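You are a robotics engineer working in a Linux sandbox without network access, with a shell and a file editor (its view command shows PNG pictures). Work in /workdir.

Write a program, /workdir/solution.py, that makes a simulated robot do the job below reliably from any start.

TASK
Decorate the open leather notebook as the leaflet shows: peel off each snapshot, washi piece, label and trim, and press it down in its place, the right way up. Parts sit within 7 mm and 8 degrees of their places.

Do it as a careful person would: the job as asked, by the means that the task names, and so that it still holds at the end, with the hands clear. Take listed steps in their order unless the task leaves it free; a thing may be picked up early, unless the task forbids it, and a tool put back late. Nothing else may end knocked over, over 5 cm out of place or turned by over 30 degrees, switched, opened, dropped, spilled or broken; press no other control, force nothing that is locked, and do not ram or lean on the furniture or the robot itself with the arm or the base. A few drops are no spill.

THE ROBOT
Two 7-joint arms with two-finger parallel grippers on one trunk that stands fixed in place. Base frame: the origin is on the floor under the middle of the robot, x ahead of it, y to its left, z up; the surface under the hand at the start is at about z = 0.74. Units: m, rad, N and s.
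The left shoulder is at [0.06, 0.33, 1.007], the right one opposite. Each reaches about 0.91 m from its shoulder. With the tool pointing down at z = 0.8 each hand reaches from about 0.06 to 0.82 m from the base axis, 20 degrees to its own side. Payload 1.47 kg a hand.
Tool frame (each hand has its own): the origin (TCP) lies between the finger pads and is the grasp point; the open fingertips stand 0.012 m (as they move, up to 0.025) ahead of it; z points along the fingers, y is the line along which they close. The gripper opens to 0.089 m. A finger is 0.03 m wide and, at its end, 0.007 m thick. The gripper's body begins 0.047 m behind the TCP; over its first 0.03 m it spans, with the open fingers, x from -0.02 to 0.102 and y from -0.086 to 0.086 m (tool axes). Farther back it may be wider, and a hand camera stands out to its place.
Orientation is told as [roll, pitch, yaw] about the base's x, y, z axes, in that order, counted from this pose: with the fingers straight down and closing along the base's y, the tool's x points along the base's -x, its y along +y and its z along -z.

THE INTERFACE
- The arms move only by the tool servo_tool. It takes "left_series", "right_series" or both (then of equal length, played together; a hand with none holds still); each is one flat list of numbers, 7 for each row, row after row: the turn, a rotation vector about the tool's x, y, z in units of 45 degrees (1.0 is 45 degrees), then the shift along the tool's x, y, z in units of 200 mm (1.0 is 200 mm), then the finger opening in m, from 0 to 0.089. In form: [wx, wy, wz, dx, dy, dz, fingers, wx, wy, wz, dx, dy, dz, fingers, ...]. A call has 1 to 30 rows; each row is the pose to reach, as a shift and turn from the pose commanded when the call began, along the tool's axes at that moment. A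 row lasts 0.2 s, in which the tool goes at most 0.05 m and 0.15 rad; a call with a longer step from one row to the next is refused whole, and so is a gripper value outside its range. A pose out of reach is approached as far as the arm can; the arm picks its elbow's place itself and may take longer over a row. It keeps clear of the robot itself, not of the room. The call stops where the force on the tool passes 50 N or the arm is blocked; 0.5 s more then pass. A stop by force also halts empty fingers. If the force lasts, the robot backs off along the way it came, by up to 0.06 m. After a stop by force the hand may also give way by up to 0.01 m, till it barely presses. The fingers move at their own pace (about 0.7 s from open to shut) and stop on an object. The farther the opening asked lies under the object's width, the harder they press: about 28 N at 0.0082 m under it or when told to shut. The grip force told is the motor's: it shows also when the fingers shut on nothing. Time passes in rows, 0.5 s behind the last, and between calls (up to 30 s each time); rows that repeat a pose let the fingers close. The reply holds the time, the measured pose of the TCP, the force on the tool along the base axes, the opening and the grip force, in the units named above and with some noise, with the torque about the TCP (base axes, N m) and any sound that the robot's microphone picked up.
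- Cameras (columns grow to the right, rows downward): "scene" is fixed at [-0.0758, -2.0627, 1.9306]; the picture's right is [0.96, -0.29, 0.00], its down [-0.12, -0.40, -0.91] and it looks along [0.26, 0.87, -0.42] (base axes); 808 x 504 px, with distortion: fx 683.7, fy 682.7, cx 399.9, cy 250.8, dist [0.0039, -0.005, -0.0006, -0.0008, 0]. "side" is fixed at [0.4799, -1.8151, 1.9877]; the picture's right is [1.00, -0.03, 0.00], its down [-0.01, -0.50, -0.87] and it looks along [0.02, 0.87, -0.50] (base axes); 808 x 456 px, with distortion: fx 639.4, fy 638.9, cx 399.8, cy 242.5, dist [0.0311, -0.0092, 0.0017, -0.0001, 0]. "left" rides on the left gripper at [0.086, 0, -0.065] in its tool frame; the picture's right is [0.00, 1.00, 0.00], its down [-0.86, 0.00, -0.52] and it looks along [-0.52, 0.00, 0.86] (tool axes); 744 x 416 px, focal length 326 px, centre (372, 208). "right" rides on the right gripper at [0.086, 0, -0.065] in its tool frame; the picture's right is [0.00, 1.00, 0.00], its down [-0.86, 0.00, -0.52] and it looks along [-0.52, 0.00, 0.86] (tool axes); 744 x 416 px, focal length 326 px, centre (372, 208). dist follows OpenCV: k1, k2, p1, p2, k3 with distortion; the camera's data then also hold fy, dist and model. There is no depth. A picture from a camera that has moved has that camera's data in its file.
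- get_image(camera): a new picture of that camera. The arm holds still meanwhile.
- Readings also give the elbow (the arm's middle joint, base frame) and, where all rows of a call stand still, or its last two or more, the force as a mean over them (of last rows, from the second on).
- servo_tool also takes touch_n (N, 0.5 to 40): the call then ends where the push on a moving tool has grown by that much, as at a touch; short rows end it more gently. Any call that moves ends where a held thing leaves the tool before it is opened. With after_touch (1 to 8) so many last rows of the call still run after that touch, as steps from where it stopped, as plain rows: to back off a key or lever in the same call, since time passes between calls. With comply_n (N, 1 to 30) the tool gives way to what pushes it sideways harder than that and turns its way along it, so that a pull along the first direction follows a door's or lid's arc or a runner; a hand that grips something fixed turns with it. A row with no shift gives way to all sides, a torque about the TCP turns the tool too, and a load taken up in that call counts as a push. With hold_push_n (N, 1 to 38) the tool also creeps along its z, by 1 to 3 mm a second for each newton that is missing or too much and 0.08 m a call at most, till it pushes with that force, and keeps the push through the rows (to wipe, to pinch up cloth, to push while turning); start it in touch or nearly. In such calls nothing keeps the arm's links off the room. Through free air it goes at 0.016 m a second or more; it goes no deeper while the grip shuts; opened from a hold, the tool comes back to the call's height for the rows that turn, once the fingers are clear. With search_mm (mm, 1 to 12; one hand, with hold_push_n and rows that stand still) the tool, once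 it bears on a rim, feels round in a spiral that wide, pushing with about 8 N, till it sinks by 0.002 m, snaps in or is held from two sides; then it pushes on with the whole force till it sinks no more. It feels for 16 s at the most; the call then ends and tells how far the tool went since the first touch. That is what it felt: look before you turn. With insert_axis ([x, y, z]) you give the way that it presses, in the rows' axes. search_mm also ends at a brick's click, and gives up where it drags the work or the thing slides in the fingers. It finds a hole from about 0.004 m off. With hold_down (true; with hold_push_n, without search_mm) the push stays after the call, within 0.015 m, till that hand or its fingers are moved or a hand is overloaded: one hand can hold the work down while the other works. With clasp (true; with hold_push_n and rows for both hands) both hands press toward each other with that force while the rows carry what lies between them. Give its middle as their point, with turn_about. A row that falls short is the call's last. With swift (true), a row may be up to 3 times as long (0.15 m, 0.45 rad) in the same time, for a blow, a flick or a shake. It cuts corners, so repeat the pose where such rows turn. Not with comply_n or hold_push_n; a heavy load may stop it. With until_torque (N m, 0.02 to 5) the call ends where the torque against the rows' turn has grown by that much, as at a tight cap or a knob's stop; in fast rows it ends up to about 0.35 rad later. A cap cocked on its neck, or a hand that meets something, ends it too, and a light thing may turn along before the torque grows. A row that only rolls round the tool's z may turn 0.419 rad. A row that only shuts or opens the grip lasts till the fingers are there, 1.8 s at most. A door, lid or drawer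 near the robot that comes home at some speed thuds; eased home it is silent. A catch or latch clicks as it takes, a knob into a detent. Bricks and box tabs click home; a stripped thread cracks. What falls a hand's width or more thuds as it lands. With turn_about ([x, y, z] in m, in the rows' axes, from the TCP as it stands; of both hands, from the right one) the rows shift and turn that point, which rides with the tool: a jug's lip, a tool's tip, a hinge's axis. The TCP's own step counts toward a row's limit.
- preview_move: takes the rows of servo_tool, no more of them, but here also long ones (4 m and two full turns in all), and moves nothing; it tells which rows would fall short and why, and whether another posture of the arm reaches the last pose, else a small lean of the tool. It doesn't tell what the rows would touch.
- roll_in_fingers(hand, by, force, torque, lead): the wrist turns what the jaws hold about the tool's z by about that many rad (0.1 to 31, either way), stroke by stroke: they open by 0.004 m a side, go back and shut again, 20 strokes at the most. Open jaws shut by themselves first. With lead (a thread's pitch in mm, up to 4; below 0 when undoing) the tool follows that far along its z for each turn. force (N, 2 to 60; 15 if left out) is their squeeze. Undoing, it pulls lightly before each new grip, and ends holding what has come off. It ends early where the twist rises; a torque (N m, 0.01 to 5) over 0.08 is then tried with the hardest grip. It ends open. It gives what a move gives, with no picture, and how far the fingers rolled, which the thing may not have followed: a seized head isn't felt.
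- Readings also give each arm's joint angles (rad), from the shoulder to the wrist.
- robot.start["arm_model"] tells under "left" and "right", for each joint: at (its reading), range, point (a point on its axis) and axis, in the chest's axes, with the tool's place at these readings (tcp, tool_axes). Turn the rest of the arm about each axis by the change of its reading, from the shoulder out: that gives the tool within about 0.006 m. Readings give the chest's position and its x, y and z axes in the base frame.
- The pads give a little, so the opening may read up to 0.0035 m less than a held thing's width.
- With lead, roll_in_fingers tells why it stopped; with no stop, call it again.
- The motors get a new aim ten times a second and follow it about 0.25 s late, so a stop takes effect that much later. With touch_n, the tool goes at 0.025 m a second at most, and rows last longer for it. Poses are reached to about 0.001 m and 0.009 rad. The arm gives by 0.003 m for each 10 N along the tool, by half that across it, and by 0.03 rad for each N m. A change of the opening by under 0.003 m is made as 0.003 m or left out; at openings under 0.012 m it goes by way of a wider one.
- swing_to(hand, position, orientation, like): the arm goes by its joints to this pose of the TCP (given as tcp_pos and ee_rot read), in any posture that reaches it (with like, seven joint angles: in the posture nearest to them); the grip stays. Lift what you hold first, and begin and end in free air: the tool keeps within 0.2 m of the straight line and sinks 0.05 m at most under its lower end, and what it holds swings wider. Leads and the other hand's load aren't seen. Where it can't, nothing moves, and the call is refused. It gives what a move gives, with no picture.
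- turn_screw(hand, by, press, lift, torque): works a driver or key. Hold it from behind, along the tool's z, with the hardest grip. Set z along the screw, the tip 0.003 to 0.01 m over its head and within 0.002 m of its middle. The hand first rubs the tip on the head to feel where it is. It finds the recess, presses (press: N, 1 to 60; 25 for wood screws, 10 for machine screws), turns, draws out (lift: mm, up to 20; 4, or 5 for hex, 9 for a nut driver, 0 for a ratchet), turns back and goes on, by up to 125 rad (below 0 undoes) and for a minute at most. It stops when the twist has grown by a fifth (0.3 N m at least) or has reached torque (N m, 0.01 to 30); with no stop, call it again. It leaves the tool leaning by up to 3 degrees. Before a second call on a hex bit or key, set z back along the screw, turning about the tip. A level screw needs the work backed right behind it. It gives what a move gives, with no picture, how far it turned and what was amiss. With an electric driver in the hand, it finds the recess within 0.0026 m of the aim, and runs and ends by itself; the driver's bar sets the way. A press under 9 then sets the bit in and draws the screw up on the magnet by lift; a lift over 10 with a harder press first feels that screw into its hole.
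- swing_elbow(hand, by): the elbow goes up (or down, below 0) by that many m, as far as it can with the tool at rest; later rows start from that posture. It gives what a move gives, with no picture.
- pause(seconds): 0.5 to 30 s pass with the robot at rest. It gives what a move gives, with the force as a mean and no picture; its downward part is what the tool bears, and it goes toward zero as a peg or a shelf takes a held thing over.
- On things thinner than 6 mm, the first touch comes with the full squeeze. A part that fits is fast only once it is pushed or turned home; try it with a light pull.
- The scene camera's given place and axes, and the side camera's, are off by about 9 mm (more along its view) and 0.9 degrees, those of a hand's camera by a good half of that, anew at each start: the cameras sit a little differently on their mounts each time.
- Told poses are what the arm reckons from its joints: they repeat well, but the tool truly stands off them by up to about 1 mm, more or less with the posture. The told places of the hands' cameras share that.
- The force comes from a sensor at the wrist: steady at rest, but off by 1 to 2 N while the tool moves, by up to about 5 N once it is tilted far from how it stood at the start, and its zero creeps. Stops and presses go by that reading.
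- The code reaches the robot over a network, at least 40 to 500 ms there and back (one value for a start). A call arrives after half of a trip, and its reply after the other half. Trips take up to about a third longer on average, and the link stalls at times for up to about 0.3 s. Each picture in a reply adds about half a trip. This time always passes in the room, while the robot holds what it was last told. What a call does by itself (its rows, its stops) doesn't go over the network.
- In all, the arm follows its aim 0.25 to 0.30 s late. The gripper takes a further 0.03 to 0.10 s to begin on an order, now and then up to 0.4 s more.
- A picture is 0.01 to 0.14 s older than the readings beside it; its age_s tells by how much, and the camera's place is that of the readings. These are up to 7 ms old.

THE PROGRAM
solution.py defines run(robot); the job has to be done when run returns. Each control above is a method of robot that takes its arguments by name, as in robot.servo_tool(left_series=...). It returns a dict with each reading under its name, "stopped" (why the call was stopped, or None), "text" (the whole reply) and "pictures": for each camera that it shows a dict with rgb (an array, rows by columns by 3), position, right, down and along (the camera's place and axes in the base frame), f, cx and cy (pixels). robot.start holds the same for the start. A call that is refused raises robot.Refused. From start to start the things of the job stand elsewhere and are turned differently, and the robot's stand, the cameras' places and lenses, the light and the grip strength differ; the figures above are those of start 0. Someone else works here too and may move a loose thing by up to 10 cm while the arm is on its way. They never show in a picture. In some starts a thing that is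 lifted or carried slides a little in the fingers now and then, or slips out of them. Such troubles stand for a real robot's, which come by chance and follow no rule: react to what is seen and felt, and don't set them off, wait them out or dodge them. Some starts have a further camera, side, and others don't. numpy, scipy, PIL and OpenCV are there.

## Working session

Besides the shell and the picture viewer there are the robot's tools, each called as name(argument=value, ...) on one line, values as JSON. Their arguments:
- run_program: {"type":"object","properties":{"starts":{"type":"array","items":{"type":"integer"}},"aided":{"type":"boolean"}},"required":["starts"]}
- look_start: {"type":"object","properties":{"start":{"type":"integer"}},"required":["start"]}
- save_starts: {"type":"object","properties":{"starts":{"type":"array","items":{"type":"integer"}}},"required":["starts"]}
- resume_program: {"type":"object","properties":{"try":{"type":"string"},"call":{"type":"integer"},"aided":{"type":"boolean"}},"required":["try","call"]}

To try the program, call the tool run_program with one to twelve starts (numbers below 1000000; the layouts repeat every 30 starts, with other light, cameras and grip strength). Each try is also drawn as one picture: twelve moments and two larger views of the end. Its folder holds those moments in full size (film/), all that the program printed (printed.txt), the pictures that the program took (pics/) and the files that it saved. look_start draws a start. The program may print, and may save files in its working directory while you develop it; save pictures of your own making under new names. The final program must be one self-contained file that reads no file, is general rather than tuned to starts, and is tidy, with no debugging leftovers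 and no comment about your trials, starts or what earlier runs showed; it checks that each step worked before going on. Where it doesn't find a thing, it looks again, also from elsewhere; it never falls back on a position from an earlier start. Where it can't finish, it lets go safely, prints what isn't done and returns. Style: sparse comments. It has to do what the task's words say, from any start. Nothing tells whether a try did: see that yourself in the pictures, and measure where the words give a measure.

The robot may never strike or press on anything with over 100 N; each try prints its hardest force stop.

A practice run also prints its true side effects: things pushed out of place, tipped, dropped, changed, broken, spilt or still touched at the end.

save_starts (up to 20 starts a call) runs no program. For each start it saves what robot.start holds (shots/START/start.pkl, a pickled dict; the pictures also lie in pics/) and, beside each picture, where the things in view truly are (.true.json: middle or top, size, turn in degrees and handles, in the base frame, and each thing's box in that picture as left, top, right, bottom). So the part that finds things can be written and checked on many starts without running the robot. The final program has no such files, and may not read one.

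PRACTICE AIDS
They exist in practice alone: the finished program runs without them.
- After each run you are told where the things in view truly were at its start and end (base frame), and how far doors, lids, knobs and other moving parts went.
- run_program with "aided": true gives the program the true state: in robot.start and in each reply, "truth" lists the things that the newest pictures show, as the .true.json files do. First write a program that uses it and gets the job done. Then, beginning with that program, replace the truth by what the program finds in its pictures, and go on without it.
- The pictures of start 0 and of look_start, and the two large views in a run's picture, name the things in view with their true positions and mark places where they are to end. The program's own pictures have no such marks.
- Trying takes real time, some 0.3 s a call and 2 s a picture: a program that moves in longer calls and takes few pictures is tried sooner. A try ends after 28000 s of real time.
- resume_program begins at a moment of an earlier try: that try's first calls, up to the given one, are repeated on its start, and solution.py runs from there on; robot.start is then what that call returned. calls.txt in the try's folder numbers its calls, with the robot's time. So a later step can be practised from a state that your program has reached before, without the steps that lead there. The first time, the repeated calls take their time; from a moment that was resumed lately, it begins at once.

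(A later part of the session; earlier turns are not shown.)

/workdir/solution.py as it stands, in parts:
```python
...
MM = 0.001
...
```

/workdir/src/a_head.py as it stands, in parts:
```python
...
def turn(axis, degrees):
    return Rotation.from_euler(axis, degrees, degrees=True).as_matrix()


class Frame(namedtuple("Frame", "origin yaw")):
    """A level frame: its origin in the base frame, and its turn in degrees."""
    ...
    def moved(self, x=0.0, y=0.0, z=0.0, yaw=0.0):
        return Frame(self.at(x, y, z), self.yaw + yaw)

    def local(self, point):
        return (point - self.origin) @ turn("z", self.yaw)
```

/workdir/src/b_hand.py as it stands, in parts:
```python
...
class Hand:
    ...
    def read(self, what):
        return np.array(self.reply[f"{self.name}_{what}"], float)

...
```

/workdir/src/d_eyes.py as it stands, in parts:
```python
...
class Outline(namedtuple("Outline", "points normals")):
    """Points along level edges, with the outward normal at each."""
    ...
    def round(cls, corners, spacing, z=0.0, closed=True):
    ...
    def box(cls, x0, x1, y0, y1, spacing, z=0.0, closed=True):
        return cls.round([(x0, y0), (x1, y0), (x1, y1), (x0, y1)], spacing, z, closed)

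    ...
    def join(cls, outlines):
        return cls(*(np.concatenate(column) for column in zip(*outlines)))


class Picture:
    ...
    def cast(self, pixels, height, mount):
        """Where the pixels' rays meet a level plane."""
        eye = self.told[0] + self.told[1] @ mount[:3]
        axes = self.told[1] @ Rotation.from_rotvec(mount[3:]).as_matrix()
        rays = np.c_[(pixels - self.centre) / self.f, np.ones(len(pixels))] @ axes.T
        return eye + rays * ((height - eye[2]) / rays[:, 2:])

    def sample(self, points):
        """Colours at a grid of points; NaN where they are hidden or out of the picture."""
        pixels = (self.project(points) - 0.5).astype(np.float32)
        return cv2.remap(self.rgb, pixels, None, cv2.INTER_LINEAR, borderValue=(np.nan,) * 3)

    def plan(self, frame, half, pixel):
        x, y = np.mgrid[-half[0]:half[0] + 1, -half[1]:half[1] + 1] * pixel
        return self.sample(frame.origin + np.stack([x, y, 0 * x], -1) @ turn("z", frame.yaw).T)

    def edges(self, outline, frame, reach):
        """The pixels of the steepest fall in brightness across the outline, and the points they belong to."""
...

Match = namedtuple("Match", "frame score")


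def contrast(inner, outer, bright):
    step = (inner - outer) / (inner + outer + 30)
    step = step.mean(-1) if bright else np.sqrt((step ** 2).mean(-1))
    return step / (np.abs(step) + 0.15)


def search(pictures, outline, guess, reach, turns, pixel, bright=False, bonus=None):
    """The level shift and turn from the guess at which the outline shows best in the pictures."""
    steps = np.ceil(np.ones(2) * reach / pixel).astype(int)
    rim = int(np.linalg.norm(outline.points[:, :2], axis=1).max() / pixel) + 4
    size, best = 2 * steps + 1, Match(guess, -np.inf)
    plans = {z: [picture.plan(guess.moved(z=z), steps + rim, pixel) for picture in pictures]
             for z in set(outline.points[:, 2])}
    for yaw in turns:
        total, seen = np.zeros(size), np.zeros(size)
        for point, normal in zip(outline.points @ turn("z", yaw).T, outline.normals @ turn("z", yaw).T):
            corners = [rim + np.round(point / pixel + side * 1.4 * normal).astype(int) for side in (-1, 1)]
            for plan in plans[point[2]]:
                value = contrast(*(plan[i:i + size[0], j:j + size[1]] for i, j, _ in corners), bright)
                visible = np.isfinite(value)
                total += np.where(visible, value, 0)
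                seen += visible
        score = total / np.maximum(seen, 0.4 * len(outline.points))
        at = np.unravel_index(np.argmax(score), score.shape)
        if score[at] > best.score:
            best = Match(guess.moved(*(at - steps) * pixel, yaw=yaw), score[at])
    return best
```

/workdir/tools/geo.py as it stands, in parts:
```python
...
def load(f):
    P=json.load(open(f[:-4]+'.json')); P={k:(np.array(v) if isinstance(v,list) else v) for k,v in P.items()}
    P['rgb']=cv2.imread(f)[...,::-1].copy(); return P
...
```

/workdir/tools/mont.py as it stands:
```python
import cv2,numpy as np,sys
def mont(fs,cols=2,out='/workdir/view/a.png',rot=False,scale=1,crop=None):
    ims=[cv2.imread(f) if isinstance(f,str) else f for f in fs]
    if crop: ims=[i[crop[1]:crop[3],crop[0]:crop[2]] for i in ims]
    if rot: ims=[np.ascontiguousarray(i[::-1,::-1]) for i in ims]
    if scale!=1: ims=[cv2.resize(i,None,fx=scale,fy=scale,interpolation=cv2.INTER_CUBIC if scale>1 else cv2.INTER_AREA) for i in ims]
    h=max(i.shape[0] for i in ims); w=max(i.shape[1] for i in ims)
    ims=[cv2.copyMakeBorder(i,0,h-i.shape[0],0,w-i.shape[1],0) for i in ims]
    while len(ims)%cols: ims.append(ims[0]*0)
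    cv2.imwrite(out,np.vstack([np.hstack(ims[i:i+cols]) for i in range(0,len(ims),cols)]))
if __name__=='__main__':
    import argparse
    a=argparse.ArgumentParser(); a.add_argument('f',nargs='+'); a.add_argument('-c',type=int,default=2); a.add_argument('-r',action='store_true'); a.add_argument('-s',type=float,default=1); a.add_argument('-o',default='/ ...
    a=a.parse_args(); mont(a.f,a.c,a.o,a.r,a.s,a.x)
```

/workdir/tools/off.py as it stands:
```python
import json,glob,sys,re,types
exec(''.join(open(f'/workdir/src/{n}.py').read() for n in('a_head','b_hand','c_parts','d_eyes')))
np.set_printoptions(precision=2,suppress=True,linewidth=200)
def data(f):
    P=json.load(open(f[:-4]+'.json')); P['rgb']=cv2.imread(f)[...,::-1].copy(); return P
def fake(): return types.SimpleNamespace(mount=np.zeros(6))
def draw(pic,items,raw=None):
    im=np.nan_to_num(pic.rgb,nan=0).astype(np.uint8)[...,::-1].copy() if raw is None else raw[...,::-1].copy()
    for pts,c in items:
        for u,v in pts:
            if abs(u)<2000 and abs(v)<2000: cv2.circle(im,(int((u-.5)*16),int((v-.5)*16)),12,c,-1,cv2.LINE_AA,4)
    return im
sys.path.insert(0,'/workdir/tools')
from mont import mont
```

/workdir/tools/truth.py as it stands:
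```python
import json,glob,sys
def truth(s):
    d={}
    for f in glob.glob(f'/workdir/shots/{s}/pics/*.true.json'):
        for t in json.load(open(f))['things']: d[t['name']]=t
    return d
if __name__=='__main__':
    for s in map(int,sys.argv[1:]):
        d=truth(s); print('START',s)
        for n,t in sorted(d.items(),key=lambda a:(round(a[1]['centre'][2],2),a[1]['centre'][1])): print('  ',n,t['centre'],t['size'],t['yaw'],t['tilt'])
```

View /workdir/view/a.png

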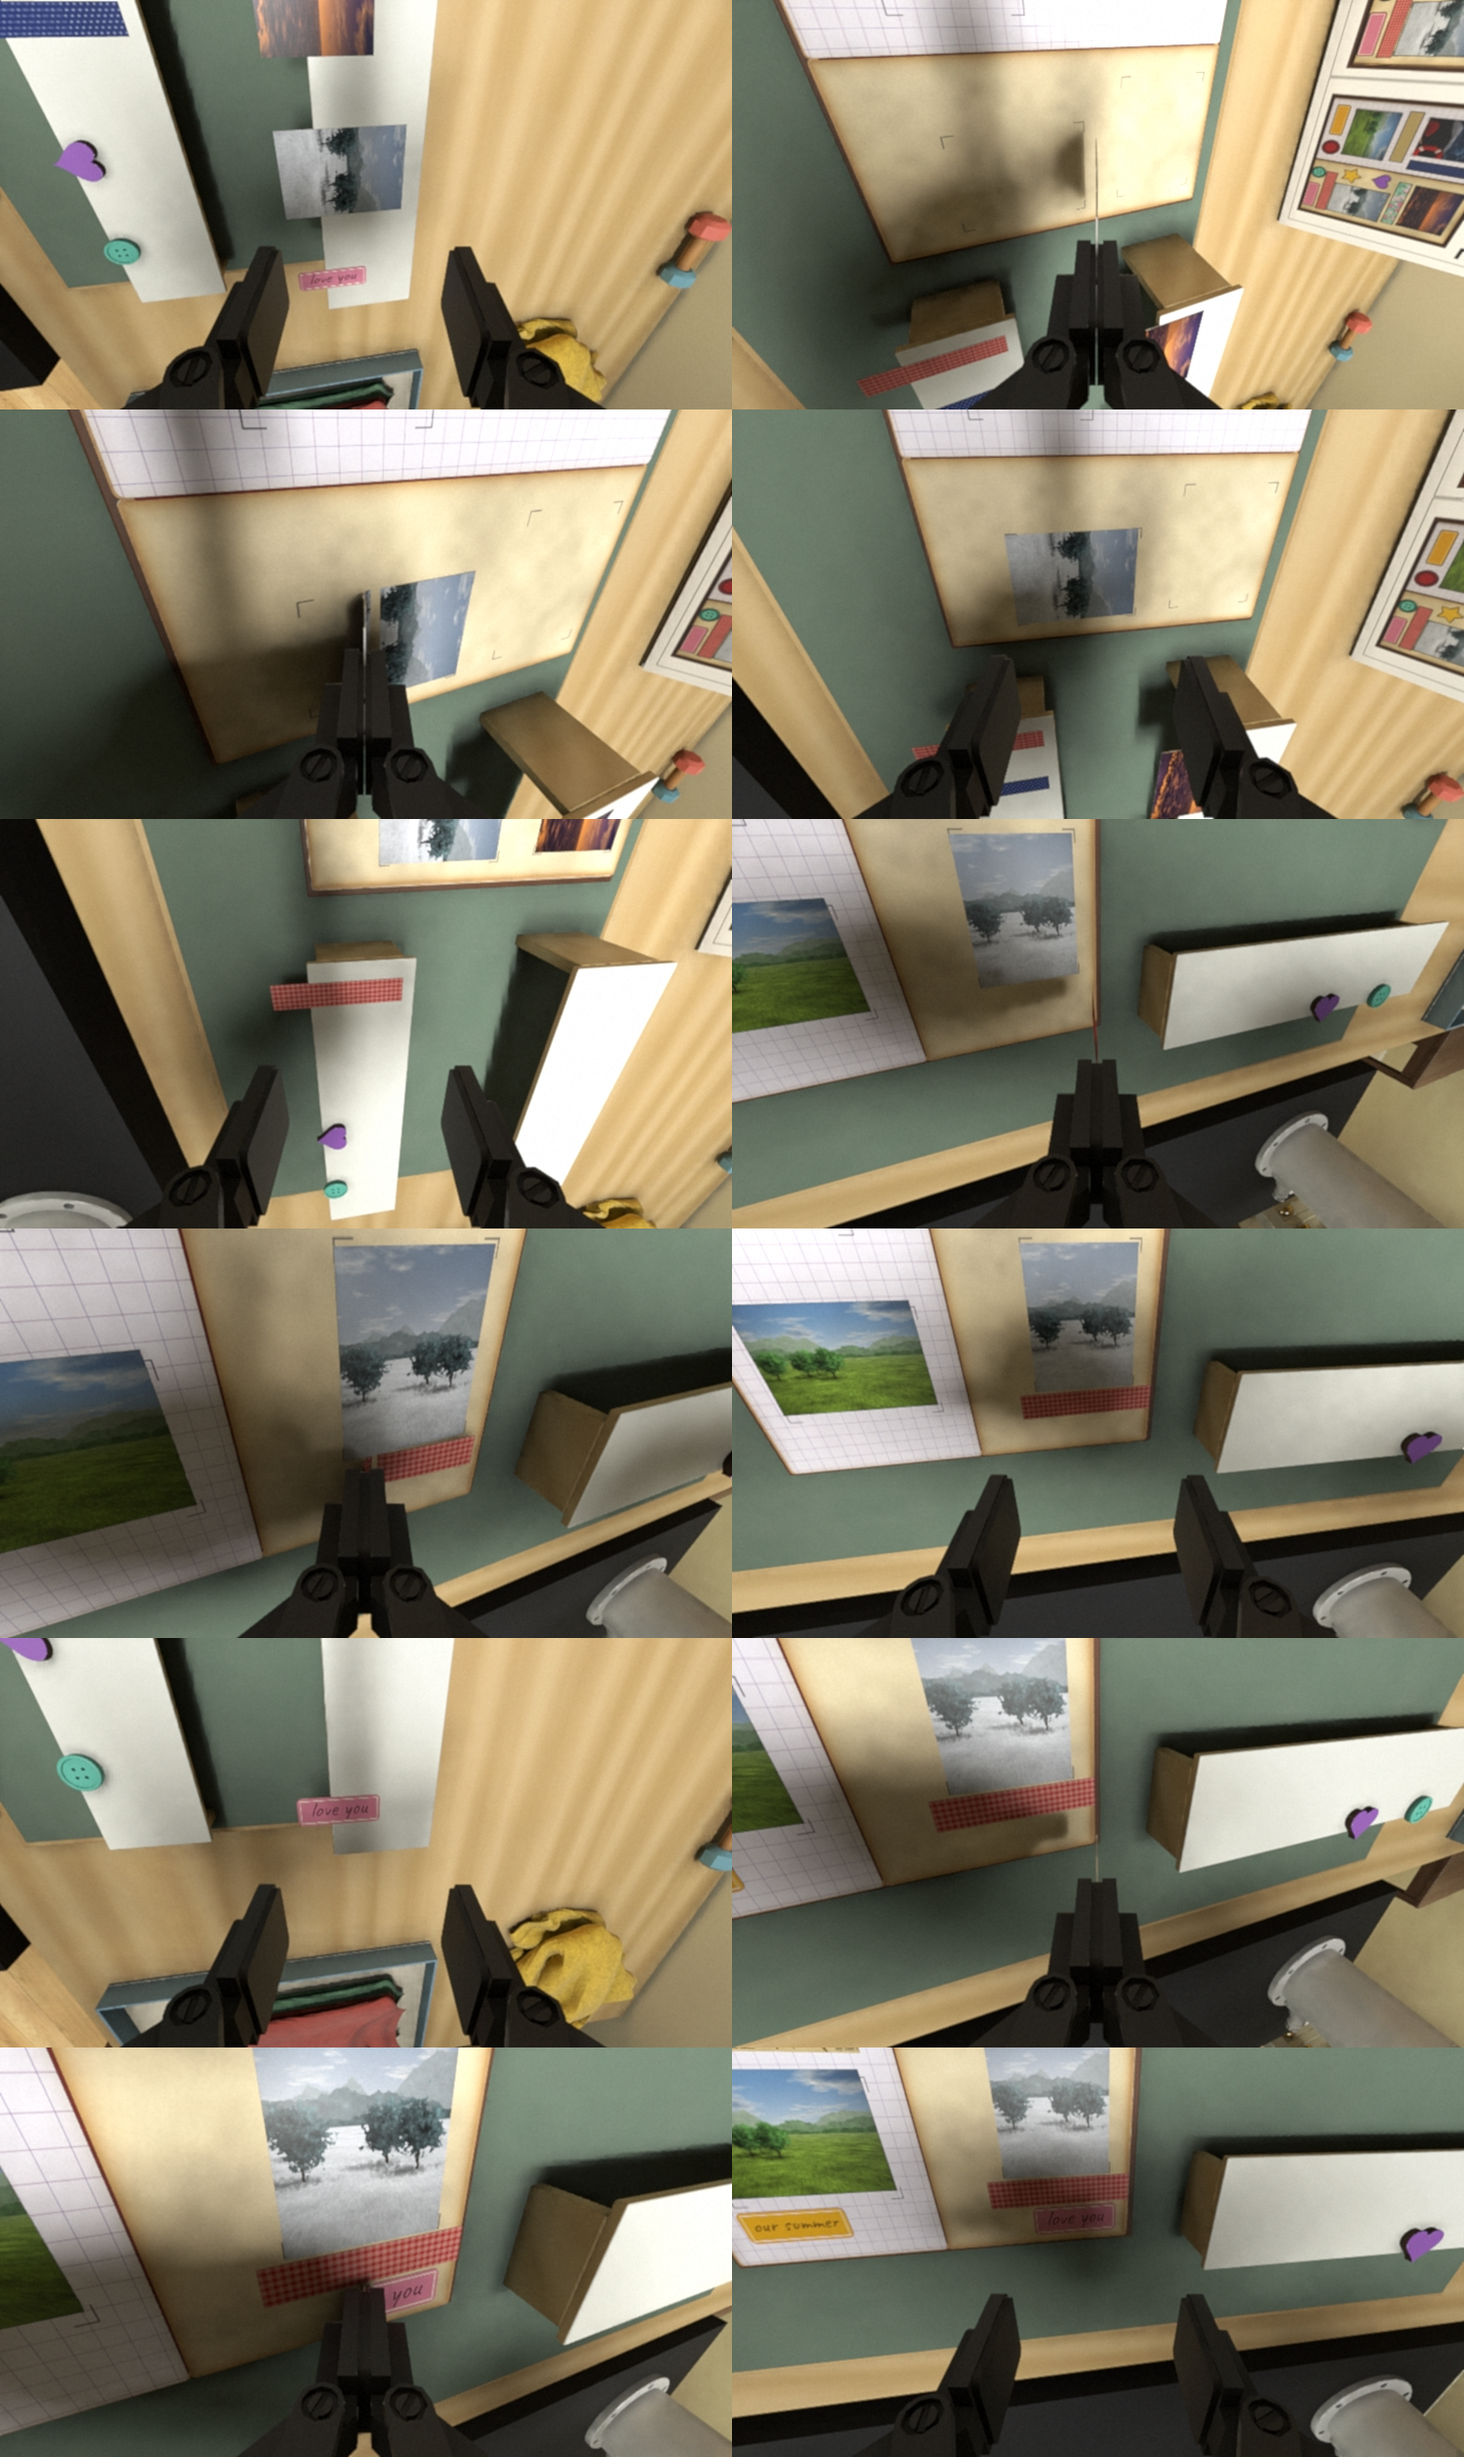

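```bash
cd /workdir; cat /tmp/t2.py; python3 /tmp/t3.py | head -30; python3 tools/truth.py 9; cat runs/054_start39/printed.txt | cut -c1-220
```

```text
exec(open('/workdir/tools/off.py').read())
import time
RIM=Outline.box(-.105,.105,-.111,.111,0.008)
NS={39:(.59,.15),51:(.44,-.05),35:(.54,-.05),43:(.44,.1)}
allv=[]
for s,N in NS.items():
    fs=[f for f in sorted(glob.glob(f'/workdir/runs/054_start{s}/pics/*.png')) if '000_' not in f]
    true=Frame(np.array([*N,.753]),0)
    for n in('left','right'):
        h=fake(); pics=[Picture(h,data(f),.089) for f in fs if n in f]
        t=time.time(); m=search(pics[:1],Outline.box(-.105,.105,-.111,.111,0.02),Frame(np.array([.52,.03,.753]),0),(.2,.25),np.arange(-30,31,3),.003,True)
        print(s,n,'coarse',true.local(m.frame.origin)*1e3,m.frame.yaw,round(m.score,2),round(time.time()-t,1))
        fr=[search([p],RIM,m.frame,.02,np.arange(-3,3.1,1),.001,True) for p in pics]
        print('   ',[(true.local(x.frame.origin)[:2]*1e3).round(1).tolist()+[float(x.frame.yaw),round(float(x.score),2)] for x in fr])
        fine=Outline.box(-.105,.105,-.111,.111,0.003)
        found=[p.edges(fine,x.frame,4) for p,x in zip(pics,fr)]
        allv.append((s,n,true,pics,found))
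import pickle; pickle.dump([(s,n,tuple(t),[(p.told,p.f,p.centre) for p in pics],[(a,tuple(b)) for a,b in found]) for s,n,t,pics,found in allv],open('/tmp/cal.pkl','wb'))
# joint geometry fit with true pose
def grp(o): 
    n=o.normals/np.linalg.norm(o.normals,axis=1)[:,None]; left=o.points[:,1]>0
    return np.where(n[:,0]>.5,0+left,np.where(n[:,0]<-.5,2+left,4+left))
def res(v,split=False):
    out=[]
    for k,(s,n,true,pics,found) in enumerate(allv):
        mount=v[6+6*k:12+6*k]*1e-3
        for p,(px,o) in zip(pics,found):
            r=((true.local(p.cast(px,.753,mount))-o.points)*o.normals).sum(1)-v[grp(o)]*1e-3*np.linalg.norm(o.normals,axis=1)
            out.append(r)
    return out if split else np.concatenate(out)
sol=least_squares(res,np.zeros(6+6*len(allv)),loss='soft_l1',f_scale=.5)
print('edges far R,L near R,L right left',sol.x[:6]); print(sol.x[6:].reshape(-1,6)); print(np.array([np.median(np.abs(r)) for r in res(sol.x,True)]).reshape(-1,4))
fine=Outline.box(-.1044,.1044,-.1096,.1102,0.003)
for reach in (5,3):
    for k,(s,n,true,pics,found) in enumerate(allv):
        pics[0].hand.mount=sol.x[6+6*k:12+6*k]*1e-3
        found[:]=[p.edges(fine,true,reach) for p in pics]
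    sol=least_squares(res,sol.x,loss='cauchy',f_scale=.5)
print('edges far R,L near R,L right left',sol.x[:6]); print(sol.x[6:].reshape(-1,6)); print(np.array([np.median(np.abs(r)) for r in res(sol.x,True)]).reshape(-1,4))
pickle.dump({(s,n):sol.x[6+6*k:12+6*k]*1e-3 for k,(s,n,*_) in enumerate(allv)},open('/workdir/tools/mounts.pkl','wb'))
ims=[]
for k in (2,5,7):
    s,n,true,pics,found=allv[k]
    for p,(px,o) in list(zip(pics,found))[1:]:
        a=np.nan_to_num(p.plan(true,(420,420),0.0003)).astype(np.uint8)[::-1,::-1,::-1].copy()
        q=true.local(p.cast(px,.753,p.hand.mount))
        for x,y,_ in q: cv2.circle(a,(int(420-y/.0003),int(420-x/.0003)),1,(255,0,0),-1)
        ims.append(cv2.resize(a,(500,500),interpolation=cv2.INTER_AREA))
mont(ims,3)
far near outer spine R/L [ 0.48  1.47 -0.21  0.96  0.42  1.41  0.49  0.31]
[[  3.58  -1.49   0.03  -0.63  -8.62  -1.34  -0.83]
 [  4.6    3.76  -5.66  -3.77  -2.61  -0.81  -0.9 ]
 [ -3.21   4.24   2.41   2.99   1.33   6.26  -1.42]
 [ -1.22  -6.94  -9.5    5.59   2.4    6.68  -0.95]
 [ -0.7   -2.94  -6.66   4.82   9.54 -13.28  -1.12]
 [  2.2    2.98   0.83  14.4   -8.66   0.11  -0.92]
 [ -4.8    1.93   3.38   6.93   8.17   3.67  -0.97]
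 [ -0.53  -2.27   0.95  16.27  -4.82   0.98  -0.97]]
[[0.29 0.33 0.52 0.3 ]
 [0.13 0.22 0.13 0.17]
 [0.68 1.6  0.3  0.52]
 [0.28 0.54 0.4  0.61]
 [0.27 0.52 0.29 0.41]
 [0.28 0.71 0.21 0.78]
 [0.2  0.29 0.28 0.32]
 [0.37 0.49 0.35 0.34]]
39 left [ 0.04   nan  0.1  -0.81  0.2    nan  0.66  0.3 ]
39 left [-0.28  0.25   nan -0.66 -0.57  0.28 -0.31  0.24]
39 left [  nan  0.36 -0.8   0.65   nan  0.56  0.08 -1.01]
39 left [ 0.45 -0.64 -0.11 -0.5   0.43 -0.59   nan  0.06]
39 right [-0.03   nan   nan -0.06  0.2    nan -0.05 -0.01]
39 right [ 0.11  0.03  0.57  0.39 -0.08 -0.12  0.14 -0.37]
39 right [ 0.13 -0.08  0.97  0.12  0.01 -0.25 -0.1  -0.04]
39 right [-0.27 -0.06  1.03  0.01 -0.32 -0.2  -0.2   0.02]
51 left [ 0.35   nan -1.16   nan  1.3    nan   nan  0.42]
51 left [ 1.49 -1.07   nan -2.92  1.61 -0.68 -1.11  3.29]
51 left [  nan  0.09  1.41 -0.03   nan -0.22 -0.62  0.28]
51 left [-0.42  1.63  0.39 -0.54 -0.26  0.38   nan  1.02]
51 right [ 0.16   nan   nan -0.79  0.51   nan  0.44  0.11]
START 9
   open leather notebook [0.59, 0.15, 0.75] [0.228, 0.216, 0.006] -90.0 0
   sticker project board [0.555, 0.15, 0.779] [0.86, 0.32, 0.079] -90.0 0
   stick-on mint button [0.487, -0.21, 0.79] [0.022, 0.022, 0.005] -90.0 0
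   stick-on purple heart [0.487, -0.14, 0.79] [0.026, 0.023, 0.005] -90.0 0
   long blue washi piece [0.498, -0.065, 0.787] [0.08, 0.016, 0.0] 0.0 0
   long red washi piece [0.498, -0.015, 0.787] [0.08, 0.016, 0.0] 0.0 0
   long teal washi piece [0.498, 0.315, 0.787] [0.08, 0.016, 0.0] 0.0 0
   long beige washi piece [0.498, 0.365, 0.787] [0.08, 0.016, 0.0] 0.0 0
   stick-on wax seal [0.487, 0.44, 0.79] [0.025, 0.025, 0.005] -90.0 0
   stick-on gold star [0.488, 0.51, 0.79] [0.027, 0.026, 0.005] -90.0 0
   pink caption label [0.635, -0.232, 0.819] [0.05, 0.018, 0.0] 0.0 0
   small snow snapshot [0.646, -0.147, 0.819] [0.058, 0.076, 0.0] -90.0 0
   small sunset snapshot [0.636, -0.042, 0.819] [0.078, 0.056, 0.0] -90.0 0
   small meadow snapshot [0.636, 0.342, 0.819] [0.078, 0.056, 0.0] -90.0 0
   small lake snapshot [0.648, 0.447, 0.819] [0.06, 0.08, 0.0] -90.0 0
   yellow caption label [0.635, 0.532, 0.819] [0.05, 0.018, 0.0] 0.0 0
True
Pose(tcp=array([0.4312, 0.1683, 1.072 ]), yaw=np.float64(0.11459155902616462), lean=np.float64(0.0), width=array(0.0889))
Pose(tcp=array([ 0.3723, -0.1213,  1.0694]), yaw=np.float64(0.0), lean=np.float64(0.0), width=array(0.0889))
Pose(tcp=array([0.3995, 0.2201, 1.1496]), yaw=np.float64(0.11459155902616462), lean=np.float64(-0.11459132984281739), width=0.089)
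Pose(tcp=array([ 0.4002, -0.2199,  1.1492]), yaw=np.float64(0.11459155902616462), lean=np.float64(0.11459132984281739), width=0.089)
N [0.59  0.15  0.753]
left 14.2 [-0.0002 -0.0008  0.0006] -0.1029219439738398 0.0
left 18.1 [-0.0001  0.0004  0.0001] 0.02333923010462513 -0.21008903831157966
left 22.2 [-0.0007  0.0002 -0.0005] 0.10292194397385401 -0.30584835908857144
True 0.7530413601349979 [0.  0.1 0.4] 26.9 stopped in row 12 (left hand): the force on the tool changed by as much as was asked; the commanded pose now lies on the row's line, as far along as the tool got
right 39.8 [-0.0099 -0.0214  0.015 ] 3.9077826219419194 -0.057295664921523284
the right hand does not reach its aim 0.286, 0.368, -0.251, 1.682, 2.218]
right_elbow: [0.2741, -0.1421, 1.093]
right hand out of reach, approached as far as the arm can: row 1 (row 1: the arm is stretched; short by 0.007 m and 0.087 rad)
right joints allow a turn about the tool's z of: [0.873, -5.236]
chest position: [-0.0, -0.0001, 1.0071]
chest axes: [[1.0, 0.0, 0.0], [0.0, 1.0, 0.0], [0.0, 0.0, 1.0]]
head pan, tilt: [0.234, 0.874]
right 42.9 [-0.0121 -0.0761  0.084 ] -82.82635794581239 -24.48433901573379
the right hand does not reach its aim 98, 0.18, 0.41, -0.148, 1.681, 1.93]
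right_elbow: [0.273, -0.1421, 1.095]
right hand out of reach, approached as far as the arm can: row 2 (row 2: the arm is stretched; short by 0.004 m and 0.105 rad)
right joints allow a turn about the tool's z of: [1.222, -5.061]
chest position: [-0.0, -0.0001, 1.0071]
chest axes: [[1.0, 0.0, 0.0], [0.0, 1.0, 0.0], [0.0, 0.0, 1.0]]
head pan, tilt: [0.234, 0.874]
right 46.3 [ 0.0284 -0.0212  0.091 ] -156.8981312411755 -22.70818716388632
True 0.752541360134998 [0.2 0.1 0.4] 51.4 stopped in row 12 (right hand): the force on the tool changed by as much as was asked; the commanded pose now lies on the row's line, as far along as the tool got
```

```bash
cd /workdir; cat > /tmp/t4.py <<'E'
exec(open('/workdir/tools/off.py').read())
import pickle
M=pickle.load(open('/workdir/tools/mounts2.pkl','rb'))
NS={39:(.59,.15),51:(.44,-.05),35:(.54,-.05),43:(.44,.1)}
ims=[]
for s in (39,35):
  N=NS[s]
  fs=[f for f in sorted(glob.glob(f'/workdir/runs/054_start{s}/pics/*.png')) if '000_' not in f]
  for z,x in ((.787,-.078),(.819,.072)):
    row=[]
    for n,sg in(('left',1),('right',-1)):
        h=fake(); h.mount=M[s,n]; p=Picture(h,data([f for f in fs if n in f][0]),.089)
        fr=Frame(np.array([N[0]+x,N[1]+sg*.275,z]),0)
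        a=np.nan_to_num(p.plan(fr,(150,375),0.0004)).clip(0,255).astype(np.uint8)[::-1,::-1,::-1].copy()
        for y in np.arange(.13,.43,.01): 
            u=int(round(375-(sg*y-sg*.275)/.0004)); cv2.line(a,(u,0),(u,20 if round(y*100)%5==0 else 8),(0,0,255),1)
        for xx in np.arange(-.14,.14,.01):
            v=int(round(150-(xx-x)/.0004)); cv2.line(a,(0,v),(20 if round(xx*100)%5==0 else 8,v),(0,0,255),1)
        row.append(a)
        for name,o in (('near',Outline(np.array([[-.032,y,0] for y in np.arange(-.12,.12,.004)]),np.array([[-1.,0,0]]*60))),('far',Outline(np.array([[.032,y,0] for y in np.arange(-.12,.12,.004)]),np.array([[1.,0,0]]*60))),
            ('inner',Outline(np.array([[xx,-sg*.13,0] for xx in np.linspace(-.028,.028,15)]),np.array([[0,-sg*1.,0]]*15))),('outer',Outline(np.array([[xx,sg*.13,0] for xx in np.linspace(-.028,.028,15)]),np.array([[0,sg*1.,0]]*15)))):
            px,e=p.edges(o,fr,10)
            if len(px): print(s,z,n,name,np.median(p.cast(px,z,h.mount)-[*N,0],0)[0 if name in('near','far') else 1].round(4),end=' | ')
        print()
    ims+=row
mont(ims,2)
E
python3 /tmp/t4.py
```

```text
39 0.787 left near -0.1116 | 39 0.787 left far -0.0447 | 39 0.787 left inner 0.1453 | 39 0.787 left outer 0.4161 | 
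39 0.787 right near -0.1109 | 39 0.787 right far -0.0443 | 39 0.787 right inner -0.1442 | 39 0.787 right outer -0.4142 | 
39 0.819 left near 0.0444 | 39 0.819 left far 0.1051 | 39 0.819 left inner 0.1456 | 39 0.819 left outer 0.4163 | 
39 0.819 right near 0.0388 | 39 0.819 right far 0.1061 | 39 0.819 right outer -0.4142 | 
35 0.787 left near -0.113 | 35 0.787 left far -0.0463 | 35 0.787 left inner 0.1458 | 35 0.787 left outer 0.4157 | 
35 0.787 right near -0.1135 | 35 0.787 right far -0.0473 | 35 0.787 right inner -0.1435 | 35 0.787 right outer -0.4148 | 
35 0.819 left near 0.0431 | 35 0.819 left far 0.1037 | 35 0.819 left inner 0.1461 | 35 0.819 left outer 0.416 | 
35 0.819 right near 0.0415 | 35 0.819 right far 0.102 | 35 0.819 right inner -0.1438 | 35 0.819 right outer -0.4142 | 
```

View /workdir/view/a.png

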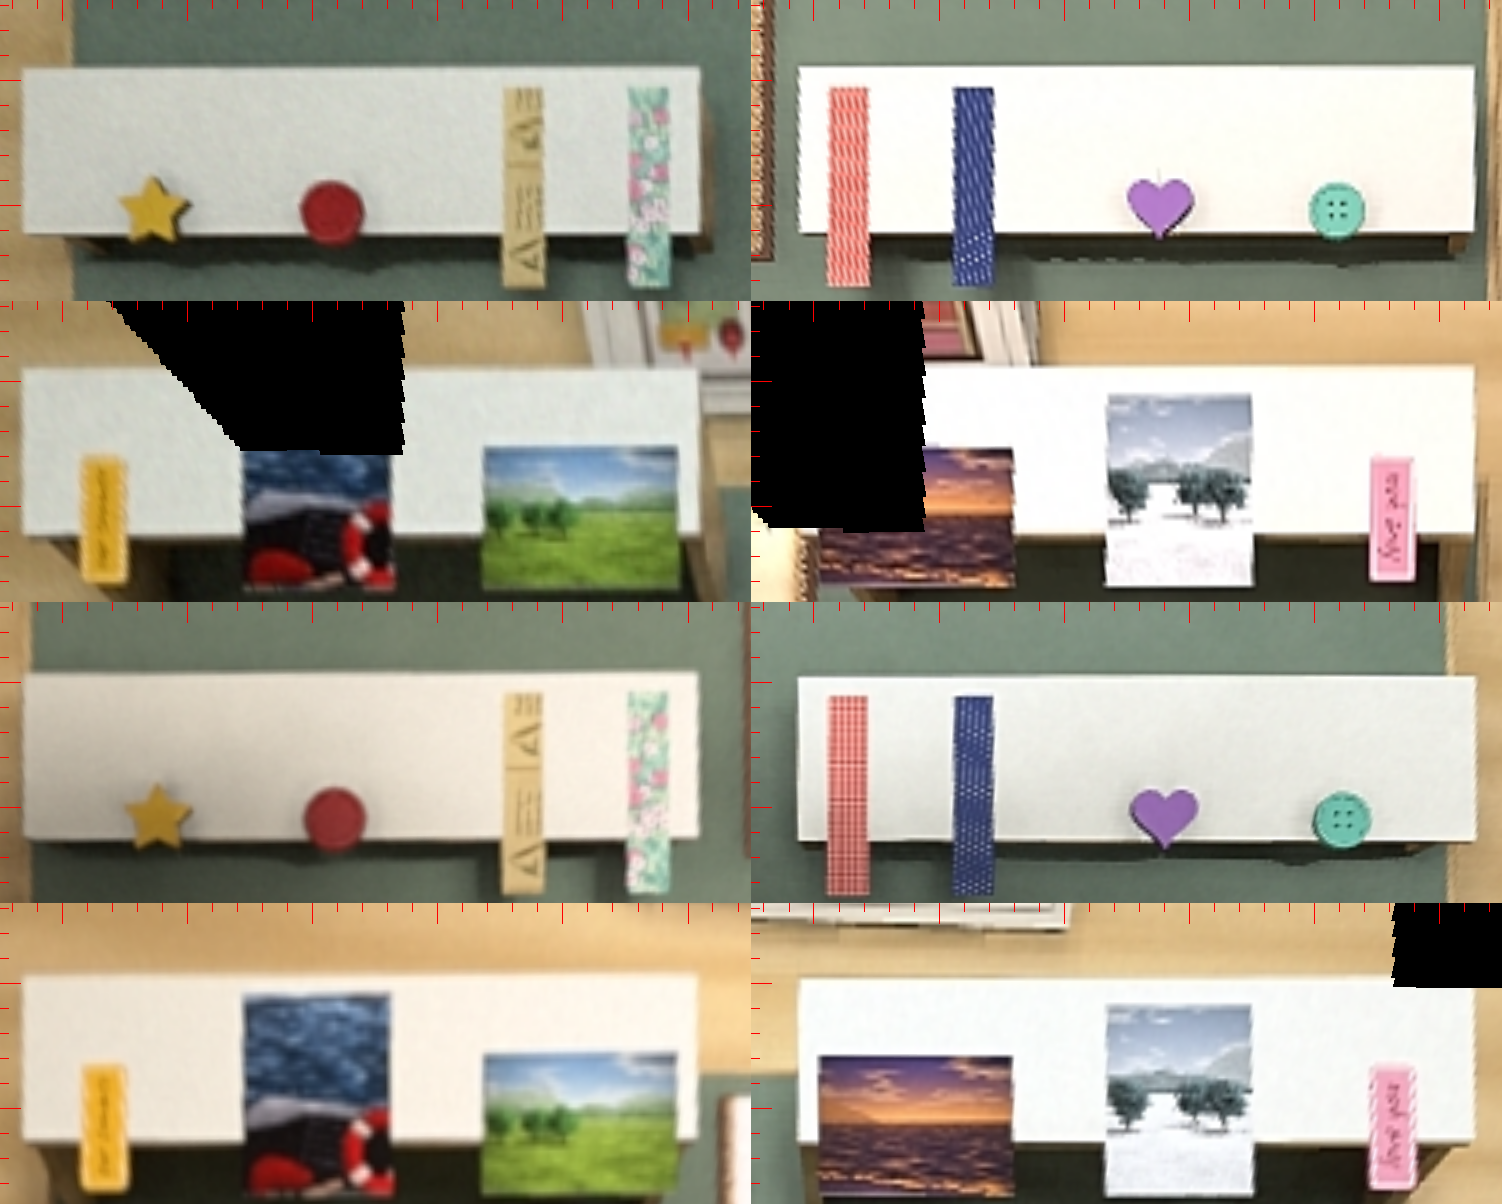

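```bash
cd /workdir; cat > src/c_parts.py <<'E'


# ---------------------------------------------------------------- the kit and the leaflet's plan

TRIM = 5 * MM          # thickness of the trims
PAGE = 6 * MM          # height of the page over the board
TAB = 22 * MM          # the end of each paper part that stands out over its shelf
SHELF_HALF = (32.5 * MM, 135 * MM)
SHELVES = [(x * MM, y * MM, z * MM) for x, z in [(-78.5, 34), (72.5, 66)] for y in (280, -280)]

Part = namedtuple("Part", "name shape colour length width x y turn")
PLAN = [Part(name, shape, colour, *(v * MM for v in figures), turned) for name, shape, colour, *figures, turned in [
    ("snow snapshot", "paper", (165, 170, 178), 76, 58, -23.7, -67.8, 0),
    ("sunset snapshot", "paper", (120, 75, 75), 56, 78, 67.1, -55.0, 0),
    ("meadow snapshot", "paper", (115, 150, 90), 56, 78, -41.3, 55.4, 0),
    ("lake snapshot", "paper", (65, 65, 85), 80, 60, 57.4, 62.4, 0),
    ("blue washi", "paper", (60, 70, 135), 80, 16, 58.1, 16.9, 0),
    ("red washi", "paper", (205, 110, 100), 80, 16, -71.5, -59.8, -90),
    ("teal washi", "paper", (170, 190, 180), 80, 16, 26.8, -54.7, -90),
    ("beige washi", "paper", (195, 170, 115), 80, 16, 2.4, 58.3, -90),
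    ("yellow label", "paper", (235, 180, 65), 50, 18, -86.1, 73.2, -90),
    ("pink label", "paper", (230, 160, 190), 50, 18, -93.2, -72.8, -90),
    ("wax seal", "disc", (175, 55, 60), 25, 25, -86.4, 25.7, 0),
    ("gold star", "star", (220, 180, 60), 26, 27, -43.4, -19.6, 0),
    ("purple heart", "heart", (160, 105, 190), 23, 26, -4.4, -19.5, 0),
    ("mint button", "disc", (105, 195, 170), 22, 22, -91.6, -24.3, 0),
]]
E
python3 - <<'E'
s=open('/workdir/src/d_eyes.py').read()
i=s.index('Match = namedtuple')
s=s[:i]+'''Match = namedtuple("Match", "frame score")
BOOK_OUTLINE = Outline.box(-0.105, 0.105, -0.110, 0.110, 0.01)
PAGE_RIMS = Outline.join([Outline.box(-0.1056, 0.105, y0, y1, 3 * MM) for y0, y1 in [(-0.110, -0.0002), (0.0002, 0.110)]])
SHELF_OUTLINE = Outline.join([Outline.box(x - SHELF_HALF[0], x + SHELF_HALF[0], y - SHELF_HALF[1], y + SHELF_HALF[1], 0.025, z)
                              for x, y, z in SHELVES])


def outline_of(part):
    if part.shape == "paper":
        return Outline.box(-part.length / 2, part.length / 2, -part.width / 2, part.width / 2, 4 * MM)
    t = np.linspace(0, 2 * np.pi, 10 if part.shape == "star" else 30, endpoint=False)
    corners = np.c_[np.cos(t), np.sin(t)]
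    if part.shape == "star":
        corners[1::2] *= 0.5
    if part.shape == "heart":
        corners = np.c_[13 * np.cos(t) - 5 * np.cos(2 * t) - 2 * np.cos(3 * t) - np.cos(4 * t), np.sin(t) ** 3]
    corners = ((corners - corners.min(0)) / np.ptp(corners, axis=0) - 0.5) * (part.length, part.width)
    return Outline.round(corners, 3 * MM, TRIM)


def contrast(inner, outer, bright):
    step = (inner - outer) / (inner + outer + 30)
    step = step.mean(-1) if bright else np.sqrt((step ** 2).mean(-1))
    return step / (np.abs(step) + 0.15)


def unlikeness(seen, colour):
    """How far two colours lie apart, with little weight on how bright they are."""
    ratio = np.log((seen + 20) / (np.array(colour) + 20))
    level = ratio.mean(-1)
    return np.sqrt(ratio.var(-1) + 0.04 * level ** 2)


def search(pictures, outline, guess, reach, turns, pixel, colour=None, bright=False):
    """The level shift and turn from the guess at which the outline shows best in the pictures."""
    steps = np.ceil(np.ones(2) * reach / pixel).astype(int)
    rim = int(np.linalg.norm(outline.points[:, :2], axis=1).max() / pixel) + 4
    size, best = 2 * steps + 1, Match(guess, -np.inf)
    plans = {z: [picture.plan(guess.moved(z=z), steps + rim, pixel) for picture in pictures]
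             for z in set(outline.points[:, 2])}

    def window(plan, cell):
        i, j = rim + np.round(cell[:2]).astype(int)
        return plan[i:i + size[0], j:j + size[1]]

    for yaw in turns:
        total, seen, inside = np.zeros(size), np.zeros(size), np.zeros((*size, 3))
        for point, normal in zip(outline.points @ turn("z", yaw).T, outline.normals @ turn("z", yaw).T):
            for plan in plans[point[2]]:
                value = contrast(*(window(plan, point / pixel + side * 1.4 * normal) for side in (-1, 1)), bright)
                visible = np.isfinite(value)
                total += np.where(visible, value, 0)
                seen += visible
                if colour:
                    inside += np.nan_to_num(window(plan, 0.6 * point / pixel)) * visible[..., None]
        score = total / np.maximum(seen, 0.4 * len(outline.points))
        if colour:
            score -= np.maximum(unlikeness(inside / np.maximum(seen, 1)[..., None], colour) - 0.12, 0) * 2
        at = np.unravel_index(np.argmax(score), score.shape)
        if score[at] > best.score:
            best = Match(guess.moved(*(at - steps) * pixel, yaw=yaw), score[at])
    return best


def fit_pages(pictures, starts, calibrate=False):
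    """Fits the notebook to the rims of its pages; to calibrate, also the camera's seat on its mount."""
    hand, book = pictures[0].hand, starts[0]
    spread = np.array([10, 10, 2, 0.5] + [2.5, 2.5, 2.5, 4.5, 4.5, 4.5] * calibrate)
    for reach in (4, 6, 4, 3) if calibrate else (4, 3):
        found = []
        for picture, start in zip(pictures, starts):
            # Where the notebook's side faces the camera, it hides the step in brightness.
            clear = ((start.local(picture.told[0]) - PAGE_RIMS.points) * PAGE_RIMS.normals).sum(1) < 0
            clear |= np.abs(PAGE_RIMS.points[:, 1]) < MM
            found.append(picture.edges(Outline(PAGE_RIMS.points[clear], PAGE_RIMS.normals[clear]), start, reach))

        def unpack(v):
            return book.moved(*v[:2] * MM, yaw=v[2]), v[4:] * MM if calibrate else hand.mount

        def misses(v):
            frame, mount = unpack(v)
            gaps = [((frame.local(picture.cast(pixels, frame.origin[2], mount)) - rim.points) * rim.normals).sum(1)
                    for picture, (pixels, rim) in zip(pictures, found)]
            return np.r_[0.7 * np.arcsinh((np.concatenate(gaps) - v[3]) / 0.7), v / spread]

        solution = least_squares(misses, np.r_[np.zeros(4), hand.mount / MM][:len(spread)])
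        book, hand.mount = unpack(solution.x)
        starts = [book] * len(pictures)
    return Match(book, np.sum(np.abs(solution.fun[:-len(spread)]) < 0.8))
'''
open('/workdir/src/d_eyes.py','w').write(s)
E
cat > /tmp/t5.py <<'E'
exec(open('/workdir/tools/off.py').read())
import time,pickle
from truth import truth
NS={39:(.59,.15),51:(.44,-.05),35:(.54,-.05),43:(.44,.1)}
M={}
for s,N in NS.items():
    fs=[f for f in sorted(glob.glob(f'/workdir/runs/054_start{s}/pics/*.png')) if '000_' not in f]
    true=Frame(np.array([*N,.753]),0); T=truth(s%30)
    for n in('left','right'):
        h=fake(); pics=[Picture(h,data(f),.089) for f in fs if n in f]
        t=time.time(); m=search(pics[:1],BOOK_OUTLINE,Frame(np.array([.52,.03,.753]),0),(.2,.25),np.arange(-30,31,3),.003,bright=True)
        t1=time.time()
        st=[search([p],BOOK_OUTLINE,m.frame,.02,np.arange(-3,3.1,1),.001,bright=True).frame for p in pics]
        b=fit_pages(pics,st,True); M[s,n]=h.mount
        t2=time.time()
        print(s,n,'coarse',true.local(m.frame.origin)[:2]*1e3,round(m.score,2),'fit',true.local(b.frame.origin)[:2]*1e3,round(b.frame.yaw,2),b.score,h.mount*1e3,round(t1-t,1),round(t2-t1,1))
        print('    single',[(true.local(x.frame.origin)[:2]*1e3).round(1).tolist()+[round(float(x.frame.yaw),1),int(x.score)] for x in (fit_pages([p],[b.frame]) for p in pics)])
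        sh=search(pics[:1],SHELF_OUTLINE,b.frame,.12,np.arange(-10,11,2),.004,bright=True)
        sh2=search(pics[:1],SHELF_OUTLINE,sh.frame,.006,np.arange(-1,1.1,.25),.0015,bright=True)
        print('    shelves',true.local(sh.frame.origin)[:2]*1e3,sh.frame.yaw.round(2),sh.score.round(2),true.local(sh2.frame.origin)[:2]*1e3,sh2.frame.yaw.round(2),sh2.score.round(2),round(time.time()-t2,1))
        for p in pics[1:]:
            out=[]
            for part in PLAN:
                tt=[v for k,v in T.items() if part.name.split()[0] in k][0]
                f=Frame(np.array([*tt['centre'][:2],tt['foot_top_z'][0]]),0)
                if np.linalg.norm(f.origin-p.told[0])<.36 and np.isfinite(p.sample((f.origin+outline_of(part).points)[None])).all():
                    r=search([p],outline_of(part),f,.008,np.arange(-4,4.1,1),.0006,part.colour)
                    out.append(f"{part.name.split()[0]} {(f.local(r.frame.origin)[:2]*1e3).round(1)} {r.frame.yaw:.0f} {r.score:.2f}")
            print('      ',' | '.join(out))
pickle.dump(M,open('/workdir/tools/mounts3.pkl','wb'))
E
python3 /tmp/t5.py
```

```text
39 left coarse [-1.  3.] 0.67 fit [0.04 0.16] 0.53 1245 [ 4.43 -1.37  0.2   0.19 -9.93 -9.54] 0.7 0.3
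    single [[-0.3, 0.4, 0.6, 304], [-0.3, -0.1, 0.5, 343], [-0.0, 0.4, 0.6, 296], [0.3, 0.0, 0.5, 305]]Traceback (most recent call last):
  File "/tmp/t5.py", line 18, in <module>
    sh=search(pics[:1],SHELF_OUTLINE,b.frame,.12,np.arange(-10,11,2),.004,bright=True)
  File "<string>", line 320, in search
KeyError: np.float64(0.033999999999999996)
```

```bash
cd /workdir; python3 - <<'E'
s=open('/workdir/src/d_eyes.py').read()
s=s.replace('''        for point, normal in zip(outline.points @ turn("z", yaw).T, outline.normals @ turn("z", yaw).T):
            for plan in plans[point[2]]:''','''        for z, point, normal in zip(outline.points[:, 2], *(column @ turn("z", yaw).T for column in outline)):
            for plan in plans[z]:''')
open('/workdir/src/d_eyes.py','w').write(s)
E
python3 /tmp/t5.py
```

```text
39 left coarse [-1.  3.] 0.67 fit [0.04 0.16] 0.53 1245 [ 4.43 -1.37  0.2   0.19 -9.93 -9.54] 0.8 0.3
    single [[-0.3, 0.4, 0.6, 304], [-0.3, -0.1, 0.5, 343], [-0.0, 0.4, 0.6, 296], [0.3, 0.0, 0.5, 305]]
    shelves [0.04 0.16] 0.53 0.59 [0.04 0.16] 0.53 0.52 0.3
       meadow [-1.8  1.8] 1 0.49
       meadow [-2.4  5.4] 1 0.47
       
39 right coarse [-7. -6.] 0.58 fit [ 0.68 -0.15] -0.02 1416 [ 3.71  2.57 -5.88 -5.96 -2.51  0.19] 0.8 0.3
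    single [[0.6, -0.2, -0.1, 281], [0.6, -0.0, -0.0, 386], [0.7, -0.3, -0.0, 378], [0.7, -0.2, -0.0, 373]]
    shelves [-3.32  3.85] -0.02 0.56 [1.18 0.85] -0.02 0.56 0.2
       
       
       
51 left coarse [-1.  2.] 0.67 fit [ 0.38 -1.51] -0.09 1097 [ 0.07  6.35  2.87  9.01 -6.45  1.52] 0.8 0.3
    single [[-0.4, -0.7, -0.2, 214], [0.2, -1.6, -0.1, 325], [0.4, -1.4, -0.0, 273], [0.4, -1.6, -0.1, 289]]
    shelves [ 0.38 -1.51] -0.09 0.59 [ 1.88 -1.52] 0.16 0.55 0.2
       meadow [0.6 0. ] -1 0.44
       meadow [0.6 0.6] -1 0.47
       
51 right coarse [11. -1.] 0.66 fit [-0.39 -0.69] 0.08 1108 [ 0.43 -5.74 -9.17  9.3  -1.71  5.45] 0.7 0.3
    single [[-0.8, -0.5, 0.1, 225], [-0.4, -0.8, 0.1, 335], [-0.7, -0.6, 0.2, 276], [-0.3, -0.8, -0.0, 294]]
    shelves [-0.39 -0.69] 0.08 0.57 [-0.39 -0.69] 0.08 0.54 0.2
       meadow [-0.6  0.6] 1 0.43
       sunset [-0.6 -2.4] 1 0.58
       
35 left coarse [ 1. -1.] 0.63 fit [-1.1   0.64] 0.16 1160 [ -1.61  -3.03  -6.89   4.25  11.46 -13.54] 0.7 0.3
    single [[-0.6, 0.5, 0.1, 216], [-1.3, 0.5, 0.3, 347], [-1.1, 0.7, 0.1, 316], [-0.9, 0.6, 0.1, 308]]
    shelves [-1.1   0.64] 0.16 0.58 [0.4  0.64] 0.41 0.52 0.2
       meadow [-1.8  3. ] 1 0.46
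       meadow [-1.8  4.8] -1 0.45
       
35 right coarse [1. 5.] 0.69 fit [-0.4   1.54] -0.03 1186 [ 0.33  0.62  1.22  4.82 -3.86  2.46] 0.7 0.3
    single [[-0.1, 1.7, -0.1, 280], [-0.3, 1.5, -0.0, 343], [-0.6, 1.5, 0.1, 264], [-0.5, 1.5, -0.1, 304]]
    shelves [-0.4   1.54] -0.03 0.57 [-0.4   1.54] -0.03 0.56 0.2
       meadow [0.  3.6] 0 0.50
       
       
43 left coarse [-1.  2.] 0.67 fit [0.27 0.06] 0.21 1184 [-4.41  2.25  3.3   8.11  7.82 -0.37] 0.8 0.3
    single [[0.4, -0.1, 0.2, 253], [0.1, 0.0, 0.2, 339], [0.1, 0.1, 0.2, 294], [0.4, 0.1, 0.2, 305]]
    shelves [0.27 0.06] 0.21 0.52 [0.27 0.06] 0.21 0.54 0.2
       meadow [-0.6  1.8] 0 0.49
       
       
43 right coarse [8. 8.] 0.7 fit [-0.12  1.16] -0.01 1194 [-1.94 -3.86  1.7  10.25 -0.65  0.55] 0.7 0.3
    single [[0.0, 1.2, -0.0, 274], [-0.2, 1.0, -0.0, 348], [-0.1, 1.3, 0.1, 279], [-0.1, 1.1, -0.1, 308]]
    shelves [-0.12  1.16] -0.01 0.55 [1.38 2.66] -0.26 0.55 0.2
       meadow [0.  3.6] -1 0.46
       
       
```

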